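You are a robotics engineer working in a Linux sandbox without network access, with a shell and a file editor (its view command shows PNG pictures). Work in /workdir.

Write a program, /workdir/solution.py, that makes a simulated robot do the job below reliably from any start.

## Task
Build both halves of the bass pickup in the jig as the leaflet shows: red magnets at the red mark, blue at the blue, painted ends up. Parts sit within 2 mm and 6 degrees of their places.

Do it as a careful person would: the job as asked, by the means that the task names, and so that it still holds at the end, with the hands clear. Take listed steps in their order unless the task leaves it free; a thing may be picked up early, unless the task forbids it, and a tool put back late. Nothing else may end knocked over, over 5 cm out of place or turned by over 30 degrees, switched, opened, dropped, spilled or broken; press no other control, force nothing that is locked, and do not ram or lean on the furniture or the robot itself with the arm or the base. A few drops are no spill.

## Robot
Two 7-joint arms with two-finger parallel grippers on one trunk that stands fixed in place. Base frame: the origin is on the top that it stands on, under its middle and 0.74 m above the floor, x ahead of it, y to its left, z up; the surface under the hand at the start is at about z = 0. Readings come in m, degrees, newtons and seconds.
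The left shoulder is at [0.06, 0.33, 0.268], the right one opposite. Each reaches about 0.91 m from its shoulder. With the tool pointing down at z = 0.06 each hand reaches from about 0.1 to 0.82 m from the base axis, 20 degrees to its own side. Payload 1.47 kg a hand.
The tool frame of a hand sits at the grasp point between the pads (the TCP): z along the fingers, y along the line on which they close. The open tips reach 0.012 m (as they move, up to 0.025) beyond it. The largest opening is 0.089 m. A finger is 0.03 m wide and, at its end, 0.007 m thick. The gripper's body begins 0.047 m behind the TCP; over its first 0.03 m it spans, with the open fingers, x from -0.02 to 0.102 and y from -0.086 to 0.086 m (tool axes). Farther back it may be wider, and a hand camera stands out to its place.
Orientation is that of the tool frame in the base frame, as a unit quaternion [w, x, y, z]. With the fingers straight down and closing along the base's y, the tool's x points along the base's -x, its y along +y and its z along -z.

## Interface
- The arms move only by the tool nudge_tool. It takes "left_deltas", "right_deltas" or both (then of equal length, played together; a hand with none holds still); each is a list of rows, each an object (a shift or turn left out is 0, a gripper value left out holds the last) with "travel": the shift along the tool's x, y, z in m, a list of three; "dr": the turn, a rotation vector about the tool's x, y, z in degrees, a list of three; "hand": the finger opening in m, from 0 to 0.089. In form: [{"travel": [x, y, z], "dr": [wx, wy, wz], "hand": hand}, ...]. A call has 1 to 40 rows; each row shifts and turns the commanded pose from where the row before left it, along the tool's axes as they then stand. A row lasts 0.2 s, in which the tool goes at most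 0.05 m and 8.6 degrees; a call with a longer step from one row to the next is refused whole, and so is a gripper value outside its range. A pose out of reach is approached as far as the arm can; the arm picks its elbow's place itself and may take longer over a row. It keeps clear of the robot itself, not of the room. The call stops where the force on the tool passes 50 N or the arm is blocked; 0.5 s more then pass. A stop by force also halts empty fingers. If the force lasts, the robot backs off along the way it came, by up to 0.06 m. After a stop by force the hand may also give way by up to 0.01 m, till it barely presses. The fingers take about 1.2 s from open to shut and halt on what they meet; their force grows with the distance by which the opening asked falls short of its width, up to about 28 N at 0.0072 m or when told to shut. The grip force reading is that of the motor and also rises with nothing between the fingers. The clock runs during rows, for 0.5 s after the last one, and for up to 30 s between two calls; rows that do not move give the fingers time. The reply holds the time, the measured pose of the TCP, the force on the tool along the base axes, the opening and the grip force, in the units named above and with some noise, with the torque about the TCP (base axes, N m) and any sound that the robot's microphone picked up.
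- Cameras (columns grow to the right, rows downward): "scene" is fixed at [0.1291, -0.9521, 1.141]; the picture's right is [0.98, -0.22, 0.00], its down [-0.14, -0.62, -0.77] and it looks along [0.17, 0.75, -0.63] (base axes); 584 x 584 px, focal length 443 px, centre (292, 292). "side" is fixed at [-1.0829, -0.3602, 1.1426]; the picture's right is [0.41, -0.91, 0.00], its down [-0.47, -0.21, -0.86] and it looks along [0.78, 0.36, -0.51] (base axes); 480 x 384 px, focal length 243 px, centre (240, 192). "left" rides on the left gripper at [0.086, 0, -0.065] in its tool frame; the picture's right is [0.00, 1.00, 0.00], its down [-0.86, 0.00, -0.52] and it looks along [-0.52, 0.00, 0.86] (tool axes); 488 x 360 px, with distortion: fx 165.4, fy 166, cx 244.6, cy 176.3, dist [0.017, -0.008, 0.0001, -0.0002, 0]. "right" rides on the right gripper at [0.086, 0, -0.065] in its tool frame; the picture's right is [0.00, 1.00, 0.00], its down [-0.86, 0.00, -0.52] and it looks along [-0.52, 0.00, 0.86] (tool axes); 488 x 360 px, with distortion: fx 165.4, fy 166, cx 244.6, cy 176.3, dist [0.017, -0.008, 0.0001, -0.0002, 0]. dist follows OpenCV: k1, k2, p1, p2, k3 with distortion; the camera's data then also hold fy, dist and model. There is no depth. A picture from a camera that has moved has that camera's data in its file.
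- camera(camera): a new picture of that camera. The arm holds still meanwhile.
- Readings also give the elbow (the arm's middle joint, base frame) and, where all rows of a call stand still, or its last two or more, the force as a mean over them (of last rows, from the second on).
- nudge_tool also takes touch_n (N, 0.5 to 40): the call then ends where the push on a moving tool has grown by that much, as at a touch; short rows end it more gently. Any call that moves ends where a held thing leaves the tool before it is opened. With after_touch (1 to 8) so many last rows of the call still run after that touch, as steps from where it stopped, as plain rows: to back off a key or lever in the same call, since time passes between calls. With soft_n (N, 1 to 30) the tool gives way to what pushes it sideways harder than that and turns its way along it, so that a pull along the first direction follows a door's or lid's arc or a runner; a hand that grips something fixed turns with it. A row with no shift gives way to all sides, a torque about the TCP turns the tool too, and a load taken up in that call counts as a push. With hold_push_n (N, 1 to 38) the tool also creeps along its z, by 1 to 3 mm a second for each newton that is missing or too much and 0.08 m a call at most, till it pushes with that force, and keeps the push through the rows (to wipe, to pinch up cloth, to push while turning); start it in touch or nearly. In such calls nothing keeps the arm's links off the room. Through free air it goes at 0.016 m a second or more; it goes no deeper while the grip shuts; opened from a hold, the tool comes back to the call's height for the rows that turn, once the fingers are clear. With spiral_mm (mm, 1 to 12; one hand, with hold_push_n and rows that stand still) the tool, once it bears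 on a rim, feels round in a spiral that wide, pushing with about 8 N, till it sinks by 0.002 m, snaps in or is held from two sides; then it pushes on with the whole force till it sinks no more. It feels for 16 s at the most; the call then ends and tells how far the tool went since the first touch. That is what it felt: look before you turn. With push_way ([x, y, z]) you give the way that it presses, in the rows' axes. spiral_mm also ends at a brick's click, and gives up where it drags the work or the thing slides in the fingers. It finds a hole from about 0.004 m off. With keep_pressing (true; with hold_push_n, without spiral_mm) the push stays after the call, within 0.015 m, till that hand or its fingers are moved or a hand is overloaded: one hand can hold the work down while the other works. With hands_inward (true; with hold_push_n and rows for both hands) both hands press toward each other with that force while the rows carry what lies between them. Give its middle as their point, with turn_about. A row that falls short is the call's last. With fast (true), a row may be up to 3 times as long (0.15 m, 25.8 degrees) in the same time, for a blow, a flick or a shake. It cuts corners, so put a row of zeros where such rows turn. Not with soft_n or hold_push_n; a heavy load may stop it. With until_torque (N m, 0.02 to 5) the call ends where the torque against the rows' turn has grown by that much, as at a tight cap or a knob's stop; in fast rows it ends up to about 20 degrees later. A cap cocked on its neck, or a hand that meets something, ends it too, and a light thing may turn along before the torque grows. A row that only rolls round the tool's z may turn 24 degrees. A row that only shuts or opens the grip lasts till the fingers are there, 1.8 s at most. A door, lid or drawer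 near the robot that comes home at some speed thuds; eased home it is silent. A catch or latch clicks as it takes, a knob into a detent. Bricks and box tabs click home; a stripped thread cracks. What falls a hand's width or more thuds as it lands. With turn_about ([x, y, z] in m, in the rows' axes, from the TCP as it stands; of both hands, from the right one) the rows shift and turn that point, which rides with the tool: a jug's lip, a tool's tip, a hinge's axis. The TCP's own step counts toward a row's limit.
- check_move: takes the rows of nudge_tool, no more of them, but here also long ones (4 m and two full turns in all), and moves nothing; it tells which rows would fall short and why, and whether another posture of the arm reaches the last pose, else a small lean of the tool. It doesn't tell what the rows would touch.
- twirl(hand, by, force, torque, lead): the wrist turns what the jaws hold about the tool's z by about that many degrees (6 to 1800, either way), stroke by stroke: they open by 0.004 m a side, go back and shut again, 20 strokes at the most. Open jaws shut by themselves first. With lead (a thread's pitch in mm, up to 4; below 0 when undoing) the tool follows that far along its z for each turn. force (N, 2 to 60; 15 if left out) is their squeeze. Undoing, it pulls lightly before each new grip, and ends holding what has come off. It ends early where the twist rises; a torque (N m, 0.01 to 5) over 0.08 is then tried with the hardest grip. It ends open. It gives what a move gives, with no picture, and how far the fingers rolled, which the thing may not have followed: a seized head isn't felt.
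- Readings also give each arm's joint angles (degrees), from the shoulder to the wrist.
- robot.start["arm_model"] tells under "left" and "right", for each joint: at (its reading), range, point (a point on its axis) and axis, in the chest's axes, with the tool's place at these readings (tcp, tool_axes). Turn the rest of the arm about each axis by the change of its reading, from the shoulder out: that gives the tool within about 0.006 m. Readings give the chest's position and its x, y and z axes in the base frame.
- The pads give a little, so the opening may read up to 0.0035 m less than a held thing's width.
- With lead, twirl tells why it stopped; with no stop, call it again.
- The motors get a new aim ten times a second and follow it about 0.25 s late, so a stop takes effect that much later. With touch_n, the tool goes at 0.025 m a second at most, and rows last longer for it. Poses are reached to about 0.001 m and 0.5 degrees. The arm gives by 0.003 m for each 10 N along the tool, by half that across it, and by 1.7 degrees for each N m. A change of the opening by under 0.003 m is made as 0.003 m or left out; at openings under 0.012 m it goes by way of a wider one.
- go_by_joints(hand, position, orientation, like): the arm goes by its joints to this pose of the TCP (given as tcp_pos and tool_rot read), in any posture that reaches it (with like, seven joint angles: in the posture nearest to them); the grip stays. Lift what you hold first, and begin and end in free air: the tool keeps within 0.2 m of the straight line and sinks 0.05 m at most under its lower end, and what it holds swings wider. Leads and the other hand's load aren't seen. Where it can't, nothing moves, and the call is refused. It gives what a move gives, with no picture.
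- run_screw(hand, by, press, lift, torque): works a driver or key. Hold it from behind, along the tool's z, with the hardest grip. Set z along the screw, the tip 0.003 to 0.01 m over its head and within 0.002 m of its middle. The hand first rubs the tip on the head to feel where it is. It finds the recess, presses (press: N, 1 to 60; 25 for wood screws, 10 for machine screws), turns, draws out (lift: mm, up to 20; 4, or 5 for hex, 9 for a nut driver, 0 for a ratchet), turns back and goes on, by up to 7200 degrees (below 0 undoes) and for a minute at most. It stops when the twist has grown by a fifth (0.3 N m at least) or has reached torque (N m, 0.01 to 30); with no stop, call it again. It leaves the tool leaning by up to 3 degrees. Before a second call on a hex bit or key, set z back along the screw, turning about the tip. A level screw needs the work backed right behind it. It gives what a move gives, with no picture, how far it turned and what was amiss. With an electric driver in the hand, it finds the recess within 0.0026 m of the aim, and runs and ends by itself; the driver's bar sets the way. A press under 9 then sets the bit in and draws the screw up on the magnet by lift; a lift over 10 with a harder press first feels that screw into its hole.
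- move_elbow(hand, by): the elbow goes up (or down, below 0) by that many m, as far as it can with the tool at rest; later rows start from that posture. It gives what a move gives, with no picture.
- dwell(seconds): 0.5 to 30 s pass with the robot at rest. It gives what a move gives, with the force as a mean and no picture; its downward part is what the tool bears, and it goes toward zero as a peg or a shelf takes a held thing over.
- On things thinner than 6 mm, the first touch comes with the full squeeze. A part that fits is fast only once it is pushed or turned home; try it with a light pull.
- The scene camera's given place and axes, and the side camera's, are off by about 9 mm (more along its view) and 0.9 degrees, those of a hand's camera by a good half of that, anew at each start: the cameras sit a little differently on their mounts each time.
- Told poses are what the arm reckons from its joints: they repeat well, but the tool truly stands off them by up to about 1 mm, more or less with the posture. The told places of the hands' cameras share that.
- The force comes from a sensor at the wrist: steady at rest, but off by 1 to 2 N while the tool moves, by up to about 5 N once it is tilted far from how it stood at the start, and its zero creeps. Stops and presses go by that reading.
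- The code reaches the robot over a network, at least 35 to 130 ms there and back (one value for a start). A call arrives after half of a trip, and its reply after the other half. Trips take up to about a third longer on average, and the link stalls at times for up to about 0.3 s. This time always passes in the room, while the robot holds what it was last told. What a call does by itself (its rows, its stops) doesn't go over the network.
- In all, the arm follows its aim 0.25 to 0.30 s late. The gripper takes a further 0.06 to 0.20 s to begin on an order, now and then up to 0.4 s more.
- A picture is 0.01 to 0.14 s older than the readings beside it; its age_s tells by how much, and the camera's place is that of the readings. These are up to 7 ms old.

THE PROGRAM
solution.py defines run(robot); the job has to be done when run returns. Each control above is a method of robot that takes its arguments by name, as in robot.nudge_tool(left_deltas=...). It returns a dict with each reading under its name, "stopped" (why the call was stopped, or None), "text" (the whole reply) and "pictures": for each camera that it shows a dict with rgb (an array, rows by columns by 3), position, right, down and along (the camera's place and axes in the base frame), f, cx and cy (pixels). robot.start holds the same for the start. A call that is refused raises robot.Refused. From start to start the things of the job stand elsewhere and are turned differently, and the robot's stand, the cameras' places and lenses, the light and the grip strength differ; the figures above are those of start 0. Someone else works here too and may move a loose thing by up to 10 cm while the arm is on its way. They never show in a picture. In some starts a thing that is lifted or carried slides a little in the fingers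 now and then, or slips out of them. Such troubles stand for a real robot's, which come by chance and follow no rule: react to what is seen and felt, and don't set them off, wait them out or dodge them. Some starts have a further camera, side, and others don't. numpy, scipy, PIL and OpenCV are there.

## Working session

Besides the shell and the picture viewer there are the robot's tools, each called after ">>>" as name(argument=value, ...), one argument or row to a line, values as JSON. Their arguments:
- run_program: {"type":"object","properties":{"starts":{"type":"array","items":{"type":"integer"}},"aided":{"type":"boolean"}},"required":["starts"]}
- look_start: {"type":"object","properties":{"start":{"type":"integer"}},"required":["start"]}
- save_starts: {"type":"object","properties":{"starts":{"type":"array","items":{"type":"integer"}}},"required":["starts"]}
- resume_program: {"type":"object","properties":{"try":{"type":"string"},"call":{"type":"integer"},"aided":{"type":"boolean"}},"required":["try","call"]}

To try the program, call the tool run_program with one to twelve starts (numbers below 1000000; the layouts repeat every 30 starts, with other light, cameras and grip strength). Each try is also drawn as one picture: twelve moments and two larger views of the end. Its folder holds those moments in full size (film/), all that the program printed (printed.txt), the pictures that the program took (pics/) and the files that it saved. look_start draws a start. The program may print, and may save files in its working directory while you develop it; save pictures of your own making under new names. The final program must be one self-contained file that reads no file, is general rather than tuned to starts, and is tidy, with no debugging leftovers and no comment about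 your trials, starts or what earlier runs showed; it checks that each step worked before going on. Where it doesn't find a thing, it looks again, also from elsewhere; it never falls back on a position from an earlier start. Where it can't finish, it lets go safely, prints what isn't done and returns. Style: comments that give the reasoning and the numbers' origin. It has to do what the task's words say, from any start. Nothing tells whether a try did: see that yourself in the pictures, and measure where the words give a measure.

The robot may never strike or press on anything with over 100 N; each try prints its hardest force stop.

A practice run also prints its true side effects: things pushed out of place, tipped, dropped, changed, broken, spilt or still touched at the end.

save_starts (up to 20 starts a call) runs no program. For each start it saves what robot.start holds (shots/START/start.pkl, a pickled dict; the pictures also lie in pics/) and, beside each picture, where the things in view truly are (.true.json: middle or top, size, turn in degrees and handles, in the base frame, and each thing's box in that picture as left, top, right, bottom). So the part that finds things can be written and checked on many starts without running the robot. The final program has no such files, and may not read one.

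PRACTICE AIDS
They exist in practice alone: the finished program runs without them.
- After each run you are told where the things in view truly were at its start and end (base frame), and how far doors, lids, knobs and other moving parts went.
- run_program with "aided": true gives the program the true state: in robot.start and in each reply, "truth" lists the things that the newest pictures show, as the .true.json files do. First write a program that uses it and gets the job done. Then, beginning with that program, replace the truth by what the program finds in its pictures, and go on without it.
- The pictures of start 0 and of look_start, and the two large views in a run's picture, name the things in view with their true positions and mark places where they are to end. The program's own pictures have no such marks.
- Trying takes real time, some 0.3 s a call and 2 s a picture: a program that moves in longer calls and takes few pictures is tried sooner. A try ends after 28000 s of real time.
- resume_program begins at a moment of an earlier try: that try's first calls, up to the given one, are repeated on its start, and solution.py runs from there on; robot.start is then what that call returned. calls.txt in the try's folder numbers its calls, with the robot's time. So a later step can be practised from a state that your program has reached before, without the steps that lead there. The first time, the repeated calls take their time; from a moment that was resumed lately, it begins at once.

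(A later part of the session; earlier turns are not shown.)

```bash
cd /workdir; cat src/c_view.py
```

```text
# --------------------------------------------------------------------------- pictures

class View:
    """One picture of a hand's camera, with the geometry that goes with it."""

    def __init__(self, picture, arm):
        self.arm, self.tool = arm, arm.pose
        self.rgb = picture["rgb"].astype(np.float32)
        self.focal = np.array([picture["f"], picture.get("fy", picture["f"])])
        self.centre = np.array([picture["cx"], picture["cy"]])
        self.dist = np.array(picture.get("dist", np.zeros(5)))
        u, _, vt = np.linalg.svd(np.transpose([picture[k] for k in ("right", "down", "along")]))
        # The picture's own position is rounded to 1 mm; the tool's reading is ten times finer.
        self.told = Pose(self.tool(arm.eye), u @ vt)
        # What blocks the view, as boxes in the tool's frame: each finger and the knuckle behind it.
        half, tip = arm.opening / 2, tip_reach(arm.opening)
        self.blinds = [([-0.0158, side * (half + 0.3 * MM), -0.06], [0.0158, side * (half + thick), end])
                       for side in (1, -1) for thick, end in ((0.011, tip + 0.5 * MM), (0.045, tip - 0.036))]

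    def past(self, kind, held):
        """The same view, for whatever shows past a thing in the hand."""
        view, points = copy.copy(self), held(corners(kind))
        view.blinds = [*self.blinds, (points.min(0) - MM, points.max(0) + MM)]
        return view

    def camera(self, mount=None):
        return self.told.varied(self.arm.mount if mount is None else mount)

    def project(self, points, mount=None):
        camera = self.camera(mount)
        local = (np.asarray(points) - camera.p) @ camera.R
        flat = np.clip(local[..., :2] / np.maximum(local[..., 2:], 1e-4), -2.2, 2.2)
        x, y = flat[..., 0], flat[..., 1]
        k1, k2, p1, p2, k3 = self.dist
        r2 = np.minimum(x * x + y * y, 4.0)
        radial = 1 + r2 * (k1 + r2 * (k2 + r2 * k3))
        bent = np.stack([x * radial + 2 * p1 * x * y + p2 * (r2 + 2 * x * x),
                         y * radial + 2 * p2 * x * y + p1 * (r2 + 2 * y * y)], -1)
        return bent * self.focal + self.centre

    def rays(self, pixels):
        matrix = np.diag([*self.focal, 1.0])
        matrix[:2, 2] = self.centre
        flat = cv2.undistortPoints(np.reshape(pixels, (-1, 1, 2)).astype(float), matrix, self.dist)
        return np.c_[flat[:, 0], np.ones(len(flat))] @ self.camera().R.T

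    def on_level(self, pixels, z):
        """Where the pixels' rays meet the level z."""
        origin, rays = self.camera().p, self.rays(pixels)
        return origin + rays * ((z - origin[2]) / np.minimum(rays[:, 2:], -1e-6))

    def sample(self, pixels, image=None):
        image = self.rgb if image is None else image
        grid = np.asarray(pixels, np.float32).reshape(-1, pixels.shape[-2], 2)
        values = cv2.remap(image, grid, None, cv2.INTER_CUBIC, borderMode=cv2.BORDER_REPLICATE)
        return values.reshape(pixels.shape[:-1] + image.shape[2:])

    def sees(self, points):
        """Which points lie in the picture and are not hidden by the hand itself."""
        pixels = self.project(points)
        height, width = self.rgb.shape[:2]
        seen = (pixels.min(-1) > 4) & (pixels[..., 0] < width - 5) & (pixels[..., 1] < height - 75)
        to_tool = self.tool.inv()
        eye = to_tool(self.camera().p)
        way = to_tool(points) - eye
        way[abs(way) < 1e-9] = 1e-9
        for blind in self.blinds:
            a, b = ((corner - eye) / way for corner in blind)
            enter, leave = np.minimum(a, b).max(-1), np.maximum(a, b).min(-1)
            seen &= (enter > leave) | (enter > 1)
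        return seen


# --------------------------------------------------------------------------- fitting outlines

# Colour keys: the weights for red, green and blue under which a shape is brighter than
# what lies around it. ANY takes an edge between any two colours.
ANY = np.zeros(3)
DARK = -np.ones(3) / np.sqrt(3)
PAINT = {"red": unit([1.0, -1.45, 0.45]), "blue": unit([0.35, -1.35, 1.0])}


def edges(points, tangents, inside, key):
    """Samples of an outline, one to a row: place, direction, a point inside, colour key."""
    points = np.asarray(points, float)
    return np.hstack([np.broadcast_to(part, points.shape) for part in (points, tangents, inside, key)])


def oblong(length, width, key, middle=(0, 0, 0), corner=3 * MM):
    """The straight sides of a level rectangle, sampled every 2.5 mm."""
    sides = []
    for along, across, span, reach in ((0, 1, length, width), (1, 0, width, length)):
        steps = np.linspace(corner - span / 2, span / 2 - corner, int(span / 0.0025) - 1)
        for sign in (1, -1):
            points = np.outer(steps, np.eye(3)[along]) + np.eye(3)[across] * sign * reach / 2
            sides.append(edges(points + middle, np.eye(3)[along], middle, key))
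    return np.vstack(sides)


def arc(middle, radius, key, start=0.0, span=2 * np.pi, count=16, inside=None):
    angle = start + span * (np.arange(count) + 0.5) / count
    cos, sin = np.cos(angle), np.sin(angle)
    return edges(np.c_[cos, sin, 0 * cos] * radius + middle, np.c_[-sin, cos, 0 * cos],
                 middle if inside is None else inside, key)


def find_edges(view, pose, outline, reach):
    """For each visible sample: its place, the edge pixel found within `reach` px across the
    outline, the direction across, and whether there was an edge at all."""
    outline = outline[view.sees(pose(outline[:, :3]))]
    points, keys = outline[:, :3], outline[:, 9:]
    if not len(points):
        return points, np.zeros((0, 2)), np.zeros((0, 2)), np.zeros(0, bool)
    pixels = view.project(pose(points))
    along = view.project(pose(points + outline[:, 3:6] * 1e-4)) - pixels
    along /= np.maximum(np.linalg.norm(along, axis=1, keepdims=True), 1e-9)
    across = along[:, ::-1] * [1, -1]
    across *= np.sign(((pixels - view.project(pose(outline[:, 6:9]))) * across).sum(1))[:, None]
    steps = np.arange(-reach - 1, reach + 1.01, 0.25)
    lines = pixels[:, None] + across[:, None] * steps[:, None]
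    profile = sum(view.sample(lines + k * along[:, None]) for k in (-0.7, 0, 0.7)) / 3
    slope = ndimage.gaussian_filter1d(profile, 2.0, axis=1, order=1) * 4
    strength = np.where(keys.any(1)[:, None], -(slope * keys[:, None]).sum(2),
                        np.linalg.norm(slope, axis=2))
    peaks = (strength == ndimage.maximum_filter1d(strength, 3, axis=1)) & (abs(steps) <= reach)
    best = np.clip((strength * peaks * np.exp(-(steps / reach) ** 2)).argmax(1), 1, len(steps) - 2)
    rows = np.arange(len(points))
    a, b, c = (strength[rows, best + k] for k in (-1, 0, 1))
    offset = steps[best] + 0.125 * np.clip((a - c) / np.minimum(a - 2 * b + c, -1e-9), -1, 1)
    found = peaks[rows, best] & (b > 2.5)       # grain alone gives up to 2 levels a pixel
    return points, pixels + across * offset[:, None], across, found


def leeway(x=0.0, y=0.0, z=0.0, roll=0.0, pitch=0.0, yaw=0.0):
    """How far a pose may be off along and about its own axes, in mm and degrees."""
    return np.maximum(np.r_[np.array([x, y, z]) * MM, np.radians([roll, pitch, yaw])], 1e-7)


MOUNT_LEEWAY = leeway(6, 6, 6, 0.6, 0.6, 0.6)   # the makers' figures for a hand's camera


def fit(views, shape, guess, loose, reaches=(4, 2.5, 1.5, 1.5), calibrate=False):
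    """The pose at which a shape's outline lies best on the edges in the views.

    `shape(eye)` gives the outline as seen from a point in its own frame. With `calibrate`
    the camera's mount is solved for, too. The pose gets a `match`: the share of the visible
    outline that lies within 0.8 px of an edge, and `seen`: the share that is visible."""
    arm = views[0].arm
    scale = np.r_[loose, MOUNT_LEEWAY] if calibrate else loose
    state = np.r_[np.zeros(6), arm.mount / MOUNT_LEEWAY] if calibrate else np.zeros(6)

    def misfit(state, pairs):
        pose = guess.varied(state[:6] * loose)
        mount = state[6:] * MOUNT_LEEWAY if calibrate else None
        return np.concatenate([((view.project(pose(points), mount) - pixels) * across).sum(1)
                               for view, (points, pixels, across, _) in zip(views, pairs)])

    for reach in reaches:
        pose = guess.varied(state[:6] * loose)
        outlines = [shape(pose.inv()(view.camera().p)) for view in views]
        pairs = [find_edges(view, pose, outline, reach) for view, outline in zip(views, outlines)]
        found = np.concatenate([pair[3] for pair in pairs])
        error = misfit(state, pairs)
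        slopes = np.transpose([(misfit(state + step * 1e-6 / scale, pairs) - error) * size / 1e-6
                               for step, size in zip(np.eye(len(state)), scale)])
        change = np.zeros(len(state))
        for tolerance in np.geomspace(reach, max(0.35, reach / 5), 5):
            # Stray edges weigh little. Neighbouring samples share their errors, so each
            # counts as good to 0.6 px only, though it scatters by 0.2.
            weight = found / (1 + ((error + slopes @ change) / tolerance) ** 2) / 0.6 ** 2
            change = -np.linalg.solve(slopes.T @ (slopes * weight[:, None]) + np.eye(len(state)),
                                      slopes.T @ (error * weight) + state)
        state = state + change
        if calibrate:
            arm.mount = state[6:] * MOUNT_LEEWAY
    pose = guess.varied(state[:6] * loose)
    pose.match = np.sum(found & (abs(misfit(state, pairs)) < 0.8)) / max(len(found), 1)
    pose.seen = len(found) / sum(map(len, outlines))
    return pose


# --------------------------------------------------------------------------- the things
# Sizes in m, measured by triangulation. A thing's frame has its origin in the middle of its
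# top face (for a magnet: of its painted end), z up and x along its length.

COLOURS = ("red", "blue")
SIZE = {"plate": (0.056, 0.026, 0.002), "coil": (0.056, 0.026, 0.016), "cover": (0.061, 0.031, 0.014),
        "jig": (0.190, 0.130, 0.018), "stand": (0.140, 0.096, 0.018),
        "bracket": (0.012, 0.034, 0.005),
        "red": (0.008, 0.008, 0.020), "blue": (0.008, 0.008, 0.020)}
JIG_TOP, BOARD_TOP, STAND_HOLE_FLOOR = SIZE["jig"][2], 0.008, 0.012
BRACKETS = np.array([[x, 0, SIZE["bracket"][2]] for x in (-0.026, 0.026)])    # from a nest's middle
NEST = {"red": np.array([-0.040, 0.022, 0]), "blue": np.array([0.040, -0.022, 0])}
MARK = {"red": np.array([-0.040, 0.051, 0]), "blue": np.array([0.040, -0.051, 0])}
MARK_SIZE = (0.062, 0.014)
HOLES = np.outer([-0.018, -0.006, 0.006, 0.018], [1, 0, 0])
HOLE_RADIUS = {"coil": 0.0041, "cover": 0.0044}
STAND_HOLES = np.array([[x, y, 0] for x in (-0.048, -0.016, 0.016, 0.048) for y in (-0.026, 0.026)])
MAGNET_RADIUS, MAGNET_LENGTH = 0.004, 0.020
BAND = (0.001, 0.0045)      # the paint's full width lies this far below the chamfered end
CAP = -UP * np.mean(BAND)

OUTLINE = {
    "jig": np.vstack([oblong(*MARK_SIZE, PAINT[c], MARK[c] + 0.3 * MM * UP, 1.5 * MM) for c in COLOURS]),
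    "plate": oblong(0.0555, 0.0256, ANY),       # its edges are rounded off a little
    **{kind: oblong(*SIZE[kind][:2], ANY) for kind in ("coil", "cover", "stand")},
}


def flat_shape(kind, holes=()):
    """The outline of a thing's top face, with those of its four holes that are open."""
    outline = np.vstack([OUTLINE[kind], *(arc(hole, HOLE_RADIUS[kind], DARK) for hole in holes)])
    return lambda eye: outline


def magnet_shape(colour, body=False):
    """The outline of a magnet's painted end and, with `body`, of its bare steel too."""
    def shape(eye):
        facing = np.arctan2(eye[1], eye[0])
        near, far = facing - np.pi / 2, facing + np.pi / 2
        key = PAINT[colour]
        parts = [arc(-UP * BAND[0], MAGNET_RADIUS, key, far if eye[2] > 0 else near, np.pi, 10, CAP),
                 arc(-UP * BAND[1], MAGNET_RADIUS, key, near, np.pi, 10, CAP)]
        for side in (near, far):
            rim = np.array([np.cos(side), np.sin(side), 0]) * MAGNET_RADIUS
            parts.append(edges(rim - np.outer(np.linspace(*BAND, 3), UP), UP, CAP, key))
            if body:
                parts.append(edges(rim - np.outer(np.linspace(0.35, 0.9, 8), UP * MAGNET_LENGTH), UP, CAP, ANY))
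        if body:
            parts.append(arc(-UP * (MAGNET_LENGTH - BAND[0]), MAGNET_RADIUS, ANY,
                             far if eye[2] < -MAGNET_LENGTH else near, np.pi, 6, CAP))
        return np.vstack(parts)
    return shape



def loose_shape(kind, body=False):
    if kind in COLOURS:
        return magnet_shape(kind, body)
    return flat_shape(kind, HOLES if kind in HOLE_RADIUS else ())


class Thing:
    def __init__(self, kind, pose):
        self.kind, self.pose = kind, pose

    @property
    def lies(self):
        """Whether it is a magnet on its side."""
        return bool(self.kind in COLOURS and self.pose.tilt > 45)


def corners(kind):
    return np.array(list(itertools.product((-0.5, 0.5), (-0.5, 0.5), (-1, 0)))) * SIZE[kind]


class Box:
    """The upright box round a thing, squared up with its longest level side."""

    def __init__(self, kind, pose):
        self.axes = about_z(heading(pose.R[:, np.argmax(np.hypot(*pose.R[:2]) * SIZE[kind])]))
        points = pose(corners(kind)) @ self.axes
        self.low, self.high = points.min(0), points.max(0)
        self.bottom, self.top = self.low[2], self.high[2]

    def distance(self, points):
        """How far points lie beside the box, seen from above; below 0 within it."""
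        local = (np.atleast_2d(points) @ self.axes)[:, :2]
        beyond = np.maximum(self.low[:2] - local, local - self.high[:2])
        return np.linalg.norm(beyond.clip(0), axis=1) + beyond.max(1).clip(None, 0)

    def filling(self):
        """Points all over its underside, 4 mm apart at most."""
        x, y = (np.linspace(a, b, int((b - a) / 0.004) + 2) for a, b in zip(self.low[:2], self.high[:2]))
        return np.array(list(itertools.product(x, y, [self.bottom]))) @ self.axes.T
```

```bash
cd /workdir; cat src/d_find.py
```

```text
# --------------------------------------------------------------------------- finding things

def paintedness(rgb, colour):
    """About 0.5 on the paint and below 0.1 on wood, copper, brass and anything grey."""
    r, g, b = np.moveaxis(rgb, -1, 0)
    if colour == "red":
        return (r - g - 1.5 * np.maximum(g - b, 0)) / (r + 15)
    return (b - np.maximum(r, g) / 2 - r / 2) / (b + 15)


def label_pixels(view):
    """The middles of the jig's red and blue labels in a picture, or None."""
    found = {}
    for colour in COLOURS:
        mask = ndimage.binary_closing(paintedness(view.rgb, colour) > 0.2, iterations=2)
        blobs, found[colour] = ndimage.label(mask)[0], []
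        for index in np.flatnonzero(np.bincount(blobs.ravel()) > 60)[1:]:
            points = view.on_level(np.argwhere(blobs == index)[:, ::-1], JIG_TOP)[:, :2] / MM
            middle, sides, _ = cv2.minAreaRect(points.astype(np.float32))
            # Before the camera is calibrated, sizes may be off by a fifth.
            if np.allclose(sorted(sides, reverse=True), np.divide(MARK_SIZE, MM), rtol=0.2, atol=2):
                found[colour].append(np.r_[np.multiply(middle, MM), JIG_TOP])
    apart = np.linalg.norm(MARK["red"] - MARK["blue"])
    for pair in itertools.product(*found.values()):
        if abs(np.linalg.norm(pair[0] - pair[1]) / apart - 1) < 0.2:
            return view.project(np.array(pair))
    return None


def jig_in(view):
    """The jig's rough pose from one picture, or None."""
    pixels = label_pixels(view)
    if pixels is None:
        return None
    red, blue = view.on_level(pixels, JIG_TOP)
    return Pose((red + blue) / 2, about_z(heading(blue - red) - heading(MARK["blue"])))


def calibrate_on(views, jig):
    """Solve for the jig's pose and the camera's mount from pictures at several turns of
    the hand: first by the labels' middles, then by their edges."""
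    sightings = [(view, label_pixels(view)) for view in views]
    loose = leeway(20, 20, 0, 0, 0, 5)

    def misfit(state):
        marks = jig.varied(state[:6] * loose)(list(MARK.values()))
        return np.concatenate([state, *((view.project(marks, state[6:] * MOUNT_LEEWAY) - pixels).ravel()
                                        for view, pixels in sightings if pixels is not None)])

    state = least_squares(misfit, np.zeros(12), loss="soft_l1", f_scale=2).x
    views[0].arm.mount = state[6:] * MOUNT_LEEWAY
    return fit(views, flat_shape("jig"), jig.varied(state[:6] * loose), loose,
               (6, 4, 3, 2, 1.5, 1.5), calibrate=True)


def nearest_views(views, point, count=3):
    """The views that see a point from closest by. They are all of one arm, since the two
    arms' readings differ by a millimetre or two."""
    views = sorted(views, key=lambda view: (not view.sees(np.array([point]))[0],
                                            np.linalg.norm(view.told.p - point)))
    return [view for view in views if view.arm is views[0].arm][:count]


def colour_at(views, points):
    """The median colour at some points, in the first of the views that sees half of them."""
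    for view in views:
        seen = view.sees(points)
        if seen.mean() >= 0.5:
            return np.median(view.sample(view.project(points[seen])), axis=0)
    return np.zeros(3)


class EdgeMap:
    """The edges in all views, laid on one level of the bench and sorted by direction.
    What really lies at that level adds up from view to view; the rest is smeared out."""

    CELL, SECTORS = 2 * MM, 8

    def __init__(self, views, z):
        eyes = np.array([view.told.p[:2] for view in views])
        self.z, self.corner = z, eyes.min(0) - 0.2
        x, y = (np.arange(a, b, self.CELL) for a, b in zip(self.corner, eyes.max(0) + 0.2))
        grid = np.stack(np.meshgrid(x, y, [z], indexing="ij"), -1)[:, :, 0]
        total, weights = 0, 1e-3
        for view in views:
            picture = view.sample(view.project(grid))
            dx, dy = (cv2.Sobel(picture, -1, *order) / 8 for order in ((0, 1), (1, 0)))
            slopes = np.array([np.linalg.norm(dx * np.cos(a) + dy * np.sin(a), axis=2)
                               for a in np.arange(self.SECTORS) * np.pi / self.SECTORS])
            slopes = np.maximum(slopes - np.roll(slopes, self.SECTORS // 2, axis=0), 0)
            slopes = ndimage.maximum_filter(slopes, (1, 2, 2))
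            way = view.told.p - grid
            weight = ndimage.binary_erosion(view.sees(grid), iterations=2) * (
                way[..., 2] / np.linalg.norm(way, axis=2)) ** 4      # steep views are the sharp ones
            total, weights = total + slopes / (slopes + 8) * weight, weights + weight
        self.strength = (total / np.maximum(weights, 0.1)).astype(np.float32)

    def oblongs(self, length, width, count):
        """The best poses for a rectangle of that size, each with a `score` from 0 to 1."""
        outline = oblong(length, width, ANY)
        side = np.round(np.array([heading(np.cross(t, UP) * np.sign(np.cross(t, UP) @ p))
                                  for p, t in zip(outline[:, :3], outline[:, 3:6])])) % 360
        pad = int(np.hypot(length, width) / 2 / self.CELL) + 1
        padded = np.pad(self.strength, ((0, 0), (pad, pad), (pad, pad)))
        rows, columns = self.strength.shape[1:]
        best, best_yaw = np.zeros((2, rows, columns), np.float32)
        for yaw in np.arange(0, 180, np.degrees(1.2 / pad)):
            sides = []
            for facing in np.unique(side):
                points = outline[side == facing, :3]
                points = points[np.linspace(0, len(points) - 1, 8).astype(int)] @ about_z(yaw).T
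                plane = padded[round((facing + yaw) / 180 * self.SECTORS) % self.SECTORS]
                sides.append(sum(plane[i:i + rows, j:j + columns] for i, j in
                                 np.round(points[:, :2] / self.CELL).astype(int) + pad) / 8)
            score = (sum(sides) / 4 + np.minimum.reduce(sides)) / 2    # all four sides have to show
            best_yaw[score > best] = yaw
            best = np.maximum(best, score)
        peaks = np.argwhere((best == ndimage.maximum_filter(best, 7)) & (best > 0.2))
        poses = []
        for i, j in sorted(peaks, key=lambda peak: -best[tuple(peak)])[:count]:
            poses.append(Pose([*(self.corner + (np.array([i, j]) - 0.5) * self.CELL), self.z], about_z(best_yaw[i, j])))
            poses[-1].score = best[i, j]
        return poses


def bench_picture(view, z, cell=MM):
    """The steep part of a view as a map of the level z: its points, colours and what is seen."""
    steps = np.arange(-1, 1, cell / (view.told.p[2] - z)) * (view.told.p[2] - z) * 1.1
    grid = np.stack(np.meshgrid(view.told.p[0] + steps, view.told.p[1] + steps, [z]), -1)[:, :, 0]
    return grid, view.sample(view.project(grid)), view.sees(grid)


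def spots(image, radius, threshold):
    """Indices of the round bright spots in an image: where it curves down in every direction."""
    xx, xy, yy = (ndimage.gaussian_filter(image, 0.6 * radius, order) * (0.6 * radius) ** 2
                  for order in ((2, 0), (1, 1), (0, 2)))
    roundness = -(xx + yy) / 2 - np.hypot((xx - yy) / 2, xy)
    return np.argwhere((roundness == ndimage.maximum_filter(roundness, 5)) & (roundness > threshold))


def hole_rows(view):
    """Rows of four evenly spaced dark holes: the pixels of each row's middle and of its ends."""
    grid, colours, seen = bench_picture(view, 0.02)
    holes = np.array([grid[i, j] for i, j in spots(-np.log(colours.mean(2).clip(0) + 10), 4, 0.04)
                      if seen[i, j]]).reshape(-1, 3)
    rows = []
    for a, b in itertools.combinations(holes, 2):
        if 0.027 < np.linalg.norm(b - a) < 0.045:       # 36 mm, seen at a slant or at another level
            inner = [np.linalg.norm(holes - (a + (b - a) * t), axis=1).min() for t in (1 / 3, 2 / 3)]
            if max(inner) < 2 * MM:
                rows.append(view.project(np.array([(a + b) / 2, a, b])))
    return rows


def paint_spots(view, colour):
    """The pixels of lone spots of paint as large as a magnet's end."""
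    grid, colours, seen = bench_picture(view, 0.02)
    paint = paintedness(colours.clip(0), colour)
    ring = np.round(arc(0 * UP, 9, ANY)[:, :2]).astype(int)
    found = []
    for i, j in spots(np.maximum(paint, -0.1), 4, 0.03):
        around = paint[tuple(np.clip(ring + [i, j], 0, len(paint) - 1).T)]
        if seen[i, j] and paint[i, j] > 0.12 and np.sort(around)[-2] < 0.5 * paint[i, j]:
            found.append(view.project(grid[i, j])[None])
    return found


def triangulate(views, sightings):
    """Points on the bench that two or more views agree on. `sightings` holds for each view a
    list of pixel arrays, whose first pixel counts. Yields each point and who saw it."""
    rays = [(view, pixels, view.camera().p, unit(view.rays(pixels[0])[0]))
            for view, seen in zip(views, sightings) for pixels in seen]
    squashes = [np.eye(3) - np.outer(ray[3], ray[3]) for ray in rays]

    def meet(group):
        point = np.linalg.solve(sum(squashes[i] for i in group),
                                sum(squashes[i] @ rays[i][2] for i in group))
        return point, max(np.linalg.norm(squashes[i] @ (point - rays[i][2])) for i in group)

    groups = []
    for pair in itertools.combinations(range(len(rays)), 2):
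        a, b = (rays[i] for i in pair)
        if a[0] is not b[0] and a[3] @ b[3] < 0.97:      # rays under 14 degrees apart tell no height
            point, miss = meet(pair)
            if miss < 1.5 * MM and -0.003 < point[2] < 0.048:
                group = [i for i, ray in enumerate(rays)
                         if np.linalg.norm(squashes[i] @ (point - ray[2])) < 3 * MM]
                groups.append((-len({rays[i][0] for i in group}), miss, group))
    taken = set()
    for _, _, group in sorted(groups):
        if taken.isdisjoint(group):
            taken.update(group)
            yield meet(group)[0], [rays[i][:2] for i in group]


def best_fit(views, shape, guesses, loose):
    """The best of the fits from several first guesses; a nearly perfect one ends the search."""
    poses = []
    for guess in guesses:
        poses.append(fit(views, shape, guess, loose))
        if poses[-1].match > 0.93:
            break
    return max(poses, key=lambda pose: pose.match)


def around(pose, spread=3 * MM):
    """First guesses that together catch a thing within 5 mm of a pose."""
    return [pose.shifted([x * spread, y * spread, 0]) for x in (0, -1, 1) for y in (0, -1, 1)]


def fit_flat(views, kind, guess):
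    """A plate, coil or cover lies level, unless it fits clearly better leaning on an edge."""
    shape, level = loose_shape(kind), guess.levelled()
    pose = best_fit(views, shape, around(level), leeway(3, 3, 2, 0, 0, 4))
    if pose.match > 0.93:
        return pose
    leans = [level.varied(np.radians([0, 0, 0, *lean, 0])) for lean in ((18, 0), (-18, 0), (0, 12), (0, -12))]
    leaning = best_fit(views, shape, [guess, *leans], leeway(2, 2, 2, 12, 12, 4))
    return leaning if leaning.match > pose.match + 0.1 else pose


def distinct(things, apart):
    """Of things found twice, the better match counts."""
    kept = []
    for thing in sorted(things, key=lambda thing: -thing.pose.match):
        if thing.pose.match > 0.45 and all(np.hypot(*(thing.pose.p - other.pose.p)[:2]) > apart for other in kept):
            kept.append(thing)
    return kept


def find_holed(views):
    """Coils and covers: a coil is much darker than the bench, a cover brighter."""
    things = []
    for middle, seers in triangulate(views, [hole_rows(view) for view in views]):
        view, pixels = min(seers, key=lambda seer: np.linalg.norm(seer[0].told.p - middle))
        a, b = view.on_level(pixels[1:], middle[2])
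        guess = Pose(middle, about_z(heading(b - a)))
        face = colour_at([view], guess([[x, y, 0] for x in (-0.012, 0, 0.012) for y in (-0.007, 0.007)]))
        kind = "cover" if face.mean() > 0.8 * np.median(view.rgb) else "coil"
        things.append(Thing(kind, fit_flat(nearest_views(views, middle), kind, guess)))
    return distinct(things, 0.02)


def find_plates(views):
    """Plates lie on their risers or, once dropped, on the bench, the board or the jig."""
    things = []
    for z in (0.003, 0.010, 0.019):
        for guess in EdgeMap(views, z).oblongs(*SIZE["plate"][:2], 12):
            close = nearest_views(views, guess.p)
            face = guess([[x, y, 0] for x in (-0.02, -0.006, 0.006, 0.02) for y in (-0.006, 0, 0.006)])
            # Brass has under half as much blue as green; a highlight whitens it in one view only.
            if any(b < 0.45 * g and g > 0.6 * r for r, g, b in (colour_at([view], face) for view in close)):
                things.append(Thing("plate", fit_flat(close, "plate", guess)))
    return distinct(things, 0.02)


def find_stand(views):
    """The magnets' stand: an oblong of its size that is browner and darker than the bench."""
    for guess in EdgeMap(views, SIZE["stand"][2]).oblongs(*SIZE["stand"][:2], 6):
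        close = nearest_views(views, guess.p)
        r, g, b = colour_at(close, guess(STAND_HOLES * [1, 0.3, 1]))
        if r > 1.1 * g and g > b and g < 0.85 * colour_at(close, guess(OUTLINE["stand"][:, :3] * 1.25))[1]:
            pose = fit(close, flat_shape("stand"), guess, leeway(3, 3, 2, 0, 0, 3))
            if pose.match > 0.5:
                return pose.at_height(SIZE["stand"][2])
    return None


def lying(cap, direction):
    """A magnet that lies with its paint at `cap`, pointing along a heading; its x points up."""
    axes = about_z(direction) @ about_y(90) @ about_z(180)
    return Pose(cap - axes @ CAP, axes)


def fit_lying(views, colour, cap):
    """The steel lies where a stripe beside the paint differs from both of its sides."""
    stripe = np.array([[[0, y, -d] for d in np.linspace(0.008, 0.018, 6)] for y in (0, 0.0062, -0.0062)])

    def contrast(pose):
        middle, left, right = np.concatenate([view.sample(view.project(pose(stripe))) for view in views], 1)
        return np.minimum(*(np.linalg.norm(middle - side, axis=1) for side in (left, right))).mean()

    guess = max((lying(cap, direction) for direction in range(0, 360, 6)), key=contrast)
    return fit(views, magnet_shape(colour, True), guess, leeway(0, 1.5, 1.5, 6), (2.5, 1.5, 1.5))


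def find_magnets(views, colour, floor_under):
    """A survey's heights are good to 3 mm. That tells a magnet that stands (paint 17 mm above
    its floor) from one that lies (4 mm) and from those printed on the leaflet."""
    things = []
    for cap, seers in triangulate(views, [paint_spots(view, colour) for view in views]):
        close = nearest_views([view for view, _ in seers], cap)
        pose = fit(close, magnet_shape(colour), Pose(cap - CAP), leeway(2, 2, 2), (2, 1.5, 1.5))
        r, g, _ = colour_at(close, arc(cap * [1, 1, 0] + UP * BOARD_TOP, 0.012, ANY)[:, :3])
        floor = max(floor_under(pose.p), BOARD_TOP if g > 1.3 * r else 0)      # the board is green
        height = pose(CAP)[2] - floor
        if -0.003 < height < 0.011:
            things.append(Thing(colour, fit_lying(close, colour, np.r_[cap[:2], floor + MAGNET_RADIUS])))
        elif 0.011 <= height < 0.023:
            match, pose = pose.match, pose.at_height(floor + MAGNET_LENGTH)
            pose.match = match
            things.append(Thing(colour, pose))
    return distinct(things, 0.005)
```

```bash
cd /workdir; cat src/e_plan.py
```

```text
# --------------------------------------------------------------------------- ways to hold things

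# How far the finger tips go below a thing's top. On a plate they pass its underside by 2 mm;
# on a magnet they leave 11 mm free, of which 6 go into the coil before it is let go.
DEPTH = {"plate": 0.004, "coil": 0.010, "cover": 0.009, "red": 0.009, "blue": 0.009}
AT_EDGE = 0.0105    # this far from a finger's middle, a magnet is flush with its edge


class Grip:
    """`held` is the thing's pose in the tool, `width` what the jaws span, `room` their gap on
    either side before they shut. `drawback` counts against it when grips are compared."""

    def __init__(self, held, width, room, drawback):
        self.held, self.width, self.drawback = held, width, drawback
        self.opening = width + 2 * room
        # What the fingers sweep as they shut; they thicken from 7 mm by 1 mm in 9.
        self.fingers = np.array([[x, side * y, tip_reach(width) - up]
                                 for x in np.linspace(-0.015, 0.015, 7) for side in (1, -1)
                                 for up in (0.001, 0.008, 0.016, 0.028)
                                 for y in np.linspace(width / 2 + MM, self.opening / 2 + 0.007 + up / 9, 3)])


def from_above(kind, along=0.0, room=0.005, drawback=0.0, endwise=False, lean=0):
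    """A grip on an upright thing, which sits `along` toward the camera's side of the fingers."""
    width = SIZE[kind][0 if endwise else 1]
    axes = about_y(lean) @ pointing_down(90 * endwise).T
    return Grip(Pose([along, 0, tip_reach(width) - DEPTH[kind]], axes), width, room, drawback)


def on_its_side(direction, along, room=0.005, drawback=0.0):
    """A grip on a lying magnet. The tips aim 1.5 mm below its underside, to stop on the floor."""
    width = MAGNET_LENGTH if direction % 180 else 2 * MAGNET_RADIUS
    axes = about_z(direction) @ about_y(90)
    middle = np.array([along, 0, tip_reach(width) - MAGNET_RADIUS - 1.5 * MM])
    return Grip(Pose(middle + axes[:, 2] * MAGNET_LENGTH / 2, axes), width, room, drawback)


def grips_for(thing, to_slot):
    rooms = ((0.005, 0), (0.0025, 2))
    if thing.lies and to_slot:      # its painted end stands 12 mm clear, for the other hand to take
        return [on_its_side(0, 0.017, room, tight) for room, tight in rooms]
    if thing.lies:
        return [on_its_side(direction, along, room, tight + (direction % 180 > 0))
                for direction in (0, 90, 180) for along in (0, AT_EDGE, -AT_EDGE) for room, tight in rooms]
    if thing.kind in COLOURS:       # a lean takes the wrist away from the arm's own column
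        return [from_above(thing.kind, along, room, tight + hidden + lean / 4, lean=lean)
                for along, hidden in ((AT_EDGE, 0), (0, 1), (-AT_EDGE, 3)) for lean in (0, 12)
                for room, tight in rooms]
    return [from_above(thing.kind, along, room + MM, tight + odd, endwise)
            for along, endwise, odd in ((0, False, 0), (0.012, False, 1), (-0.012, False, 2), (0, True, 4))
            for room, tight in rooms]


def turnings(thing):
    """The poses that are the same to a thing's shape."""
    spins = [0] if thing.lies else range(0, 360, 15) if thing.kind in COLOURS else (0, 180)
    return [thing.pose.spun(degrees) for degrees in spins]


def clearance(points, boxes):
    """The least gap between some points and the boxes that stand higher than they are."""
    return min(box.distance(points[points[:, 2] < box.top]).min(initial=1.0) for box in boxes) if boxes else 1.0


HAND = np.array([[0.102, 0, -0.047], [0.102, 0, -0.09], *([x, y, -0.047] for x in (-0.02, 0.02) for y in (-0.07, 0.07))])


def strain(arm, tool):
    """How awkward a tool pose is for an arm: 0 is easy, 10 is at the limit."""
    def excess(value, scale):
        return (max(value, 0) / scale) ** 2

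    # With the fingers down, an arm reaches from 0.185 to 0.72 m from its column.
    reach = np.linalg.norm(tool.backed(0.25).p[:2] - arm.column)
    if not 0.14 < reach < 0.74:
        return np.inf
    hand = tool(HAND)
    to_columns = min(np.linalg.norm(hand[:, :2] - arm.column * [1, side], axis=1).min() for side in (1, -1))
    # The leaflet stands right behind the work and leans back by 0.73 m for each m of height.
    toward_leaflet = (hand[:, 0] - 0.73 * hand[:, 2]).max()
    return (excess(0.23 - reach, 0.015) + excess(reach - 0.66, 0.02) + excess(0.14 - to_columns, 0.015)
            + excess(toward_leaflet - 0.37, 0.02) + excess(0.055 - hand[:, 2].min(), 0.005))


class Plan:
    def __init__(self, cost, arm, thing, grip, pose):
        self.cost, self.arm, self.thing, self.grip, self.pose = cost, arm, thing, grip, pose


# --------------------------------------------------------------------------- the bench

# For each kind: how high its top ends above the jig; how far above that it first meets a
# rim (the brackets, the coil's face, the magnets' ends); and how far above it is let go.
TOP = {"plate": 0.002, "coil": 0.018, "cover": 0.020, "red": 0.022, "blue": 0.022}
RIM = {"plate": 0.005, "coil": 0.003, "cover": 0.016, "red": 0.016, "blue": 0.016}
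LET_GO = {"plate": 0.002, "coil": 0.0, "cover": 0.0, "red": 0.010, "blue": 0.010}
SPARE_SPOTS = ([0.045, 0.035, 0], [-0.045, -0.035, 0])      # the jig's two bare quarters


class Slot:
    def __init__(self, kind, half, hole=np.zeros(3)):
        self.kind, self.half, self.hole, self.filled = kind, half, hole, False

    def __str__(self):
        part = f"{self.kind} magnet" if self.kind in COLOURS else self.kind
        return f"a {part} at the {self.half} mark"


class Bench:
    """What is known to stand where, and which hand and grip suit a move best."""

    def __init__(self, arms):
        self.arms, self.jig, self.stand, self.loose = arms, None, None, []
        self.coils = {half: Pose(NEST[half]) for half in COLOURS}      # where they sit in their nests
        self.failed = []        # arms and tool poses that did not work out
        # The leaflet's order: plates, coils, red magnets, blue magnets, covers.
        self.slots = [*(Slot(kind, half) for kind in ("plate", "coil") for half in COLOURS),
                      *(Slot(half, half, hole) for half in COLOURS for hole in HOLES),
                      *(Slot("cover", half) for half in COLOURS)]

    def place_of(self, slot):
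        """A slot in the jig's frame. Magnets and covers follow the coil, which has some play."""
        base = Pose(NEST[slot.half]) if slot.kind == "plate" else self.coils[slot.half]
        return base @ Pose(slot.hole + UP * TOP[slot.kind])

    def open_holes(self, half):
        return [slot.hole for slot in self.slots if slot.kind == half and not slot.filled]

    def fixtures(self):
        boxes = [Box("jig", self.jig), *([Box("stand", self.stand)] if self.stand else [])]
        boxes += [Box("bracket", self.jig @ Pose(nest + end)) for nest in NEST.values() for end in BRACKETS]
        return boxes + [Box(slot.kind, self.jig @ self.place_of(slot)) for slot in self.slots if slot.filled]

    def floor_under(self, point):
        """The height of what a magnet at this point would rest on."""
        holes = [(self.stand(STAND_HOLES), STAND_HOLE_FLOOR)] if self.stand else []
        holes += [(self.jig(self.coils[half](HOLES)), JIG_TOP + TOP["plate"]) for half in COLOURS
                  if any(slot.filled for slot in self.slots if (slot.kind, slot.half) == ("coil", half))]
        for places, floor in holes:
            if np.linalg.norm((places - point)[:, :2], axis=1).min() < MAGNET_RADIUS and point[2] < floor + 0.024:
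                return floor
        return max([0, *(box.top for box in self.fixtures() if box.distance(point)[0] < MM and box.top < point[2])])

    def others(self, thing):
        return [Box(other.kind, other.pose) for other in self.loose if other is not thing]

    def vacant(self, thing, poses):
        """Those of the poses at which nothing loose lies in the thing's way."""
        others = self.others(thing)
        return [pose for pose in poses if clearance(Box(thing.kind, pose).filling() + UP * MM, others) > MM]

    def ways_in(self, thing, slot):
        """The poses at which a thing can be let go in a slot."""
        place = self.jig @ self.place_of(slot)
        return [pose.raised(LET_GO[slot.kind]) for pose in self.vacant(thing, [place, place.spun(180)])]

    def spare_places(self, thing):
        poses = []
        for spot in SPARE_SPOTS:
            for degrees in range(0, 360, 30 if thing.kind in COLOURS else 180):
                if thing.lies:
                    cap = about_z(degrees)[:, 0] * MAGNET_LENGTH / 3 + UP * MAGNET_RADIUS
                    poses.append(self.jig @ lying(spot + cap, degrees))
                else:
                    poses.append(self.jig @ Pose(spot + UP * SIZE[thing.kind][2], about_z(degrees)))
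        return self.vacant(thing, poses)

    def easiest(self, arm, grip, thing, poses):
        """Of several poses of a thing, the one at which a hand holds it most easily, and the cost."""
        boxes, best = self.others(thing) + self.fixtures(), (np.inf, None)
        for pose in poses:
            tool = pose @ grip.held.inv()
            cost = strain(arm, tool) + abs(wrap(heading(tool.R[:, 1]) - heading(arm.aim.R[:, 1]))) / 300
            cost += 8 * sum(who is arm and np.linalg.norm(tool.p - failed.p) < 0.008
                            and np.trace(tool.R.T @ failed.R) > 2.9 for who, failed in self.failed)
            if cost < best[0]:
                fingers = tool(grip.fingers)        # the floor merely stops the tips
                fingers[:, 2] = np.maximum(fingers[:, 2], Box(thing.kind, pose).bottom + 1.5 * MM)
                gap = clearance(fingers, boxes) / MM
                cost += max(5 - gap, 0) ** 2 / 2 if gap > 0 else np.inf
                if cost < best[0]:
                    best = cost, pose
        return best

    def plans(self, thing, slot, busy):
        """Each way to bring a thing to a slot or, without a slot, to a spare place."""
        targets = self.ways_in(thing, slot) if slot else self.spare_places(thing)
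        for (arm, other), grip in itertools.product(itertools.permutations(self.arms), grips_for(thing, slot)):
            placer = (other, from_above(thing.kind, AT_EDGE)) if thing.lies and slot else (arm, grip)
            pick_cost, pose = self.easiest(arm, grip, thing, turnings(thing))
            cost = pick_cost + self.easiest(*placer, thing, targets)[0] + grip.drawback
            if cost < np.inf:
                yield Plan(cost + (arm is not busy) + 3 * (1 - thing.pose.match), arm, thing, grip, pose)

    def best_plan(self, slot, busy):
        """The easiest move that fills a slot. If there is none, or only a poor one, a move
        that sets something aside: what lies on the nest, else a part or its neighbour."""
        def near(point):
            return [thing for thing in self.loose if Box(thing.kind, thing.pose).distance(point)[0] < 0.035]

        parts = [thing for thing in self.loose if thing.kind == slot.kind]
        if not parts:
            raise Setback(f"nothing was found for {slot}")
        direct = [plan for thing in parts for plan in self.plans(thing, slot, busy)]
        best = min(direct, key=lambda plan: plan.cost, default=None)
        if best and best.cost < 25:
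            return best, slot
        for things in (near(self.jig(NEST[slot.half])), parts, [t for part in parts for t in near(part.pose.p)]):
            aside = min((plan for thing in things for plan in self.plans(thing, None, busy)),
                        key=lambda plan: plan.cost, default=None)
            if aside and (not best or aside.cost < best.cost - 10):
                return aside, None
        if not best:
            raise Setback(f"no hand can get at the part for {slot}")
        return best, slot
```

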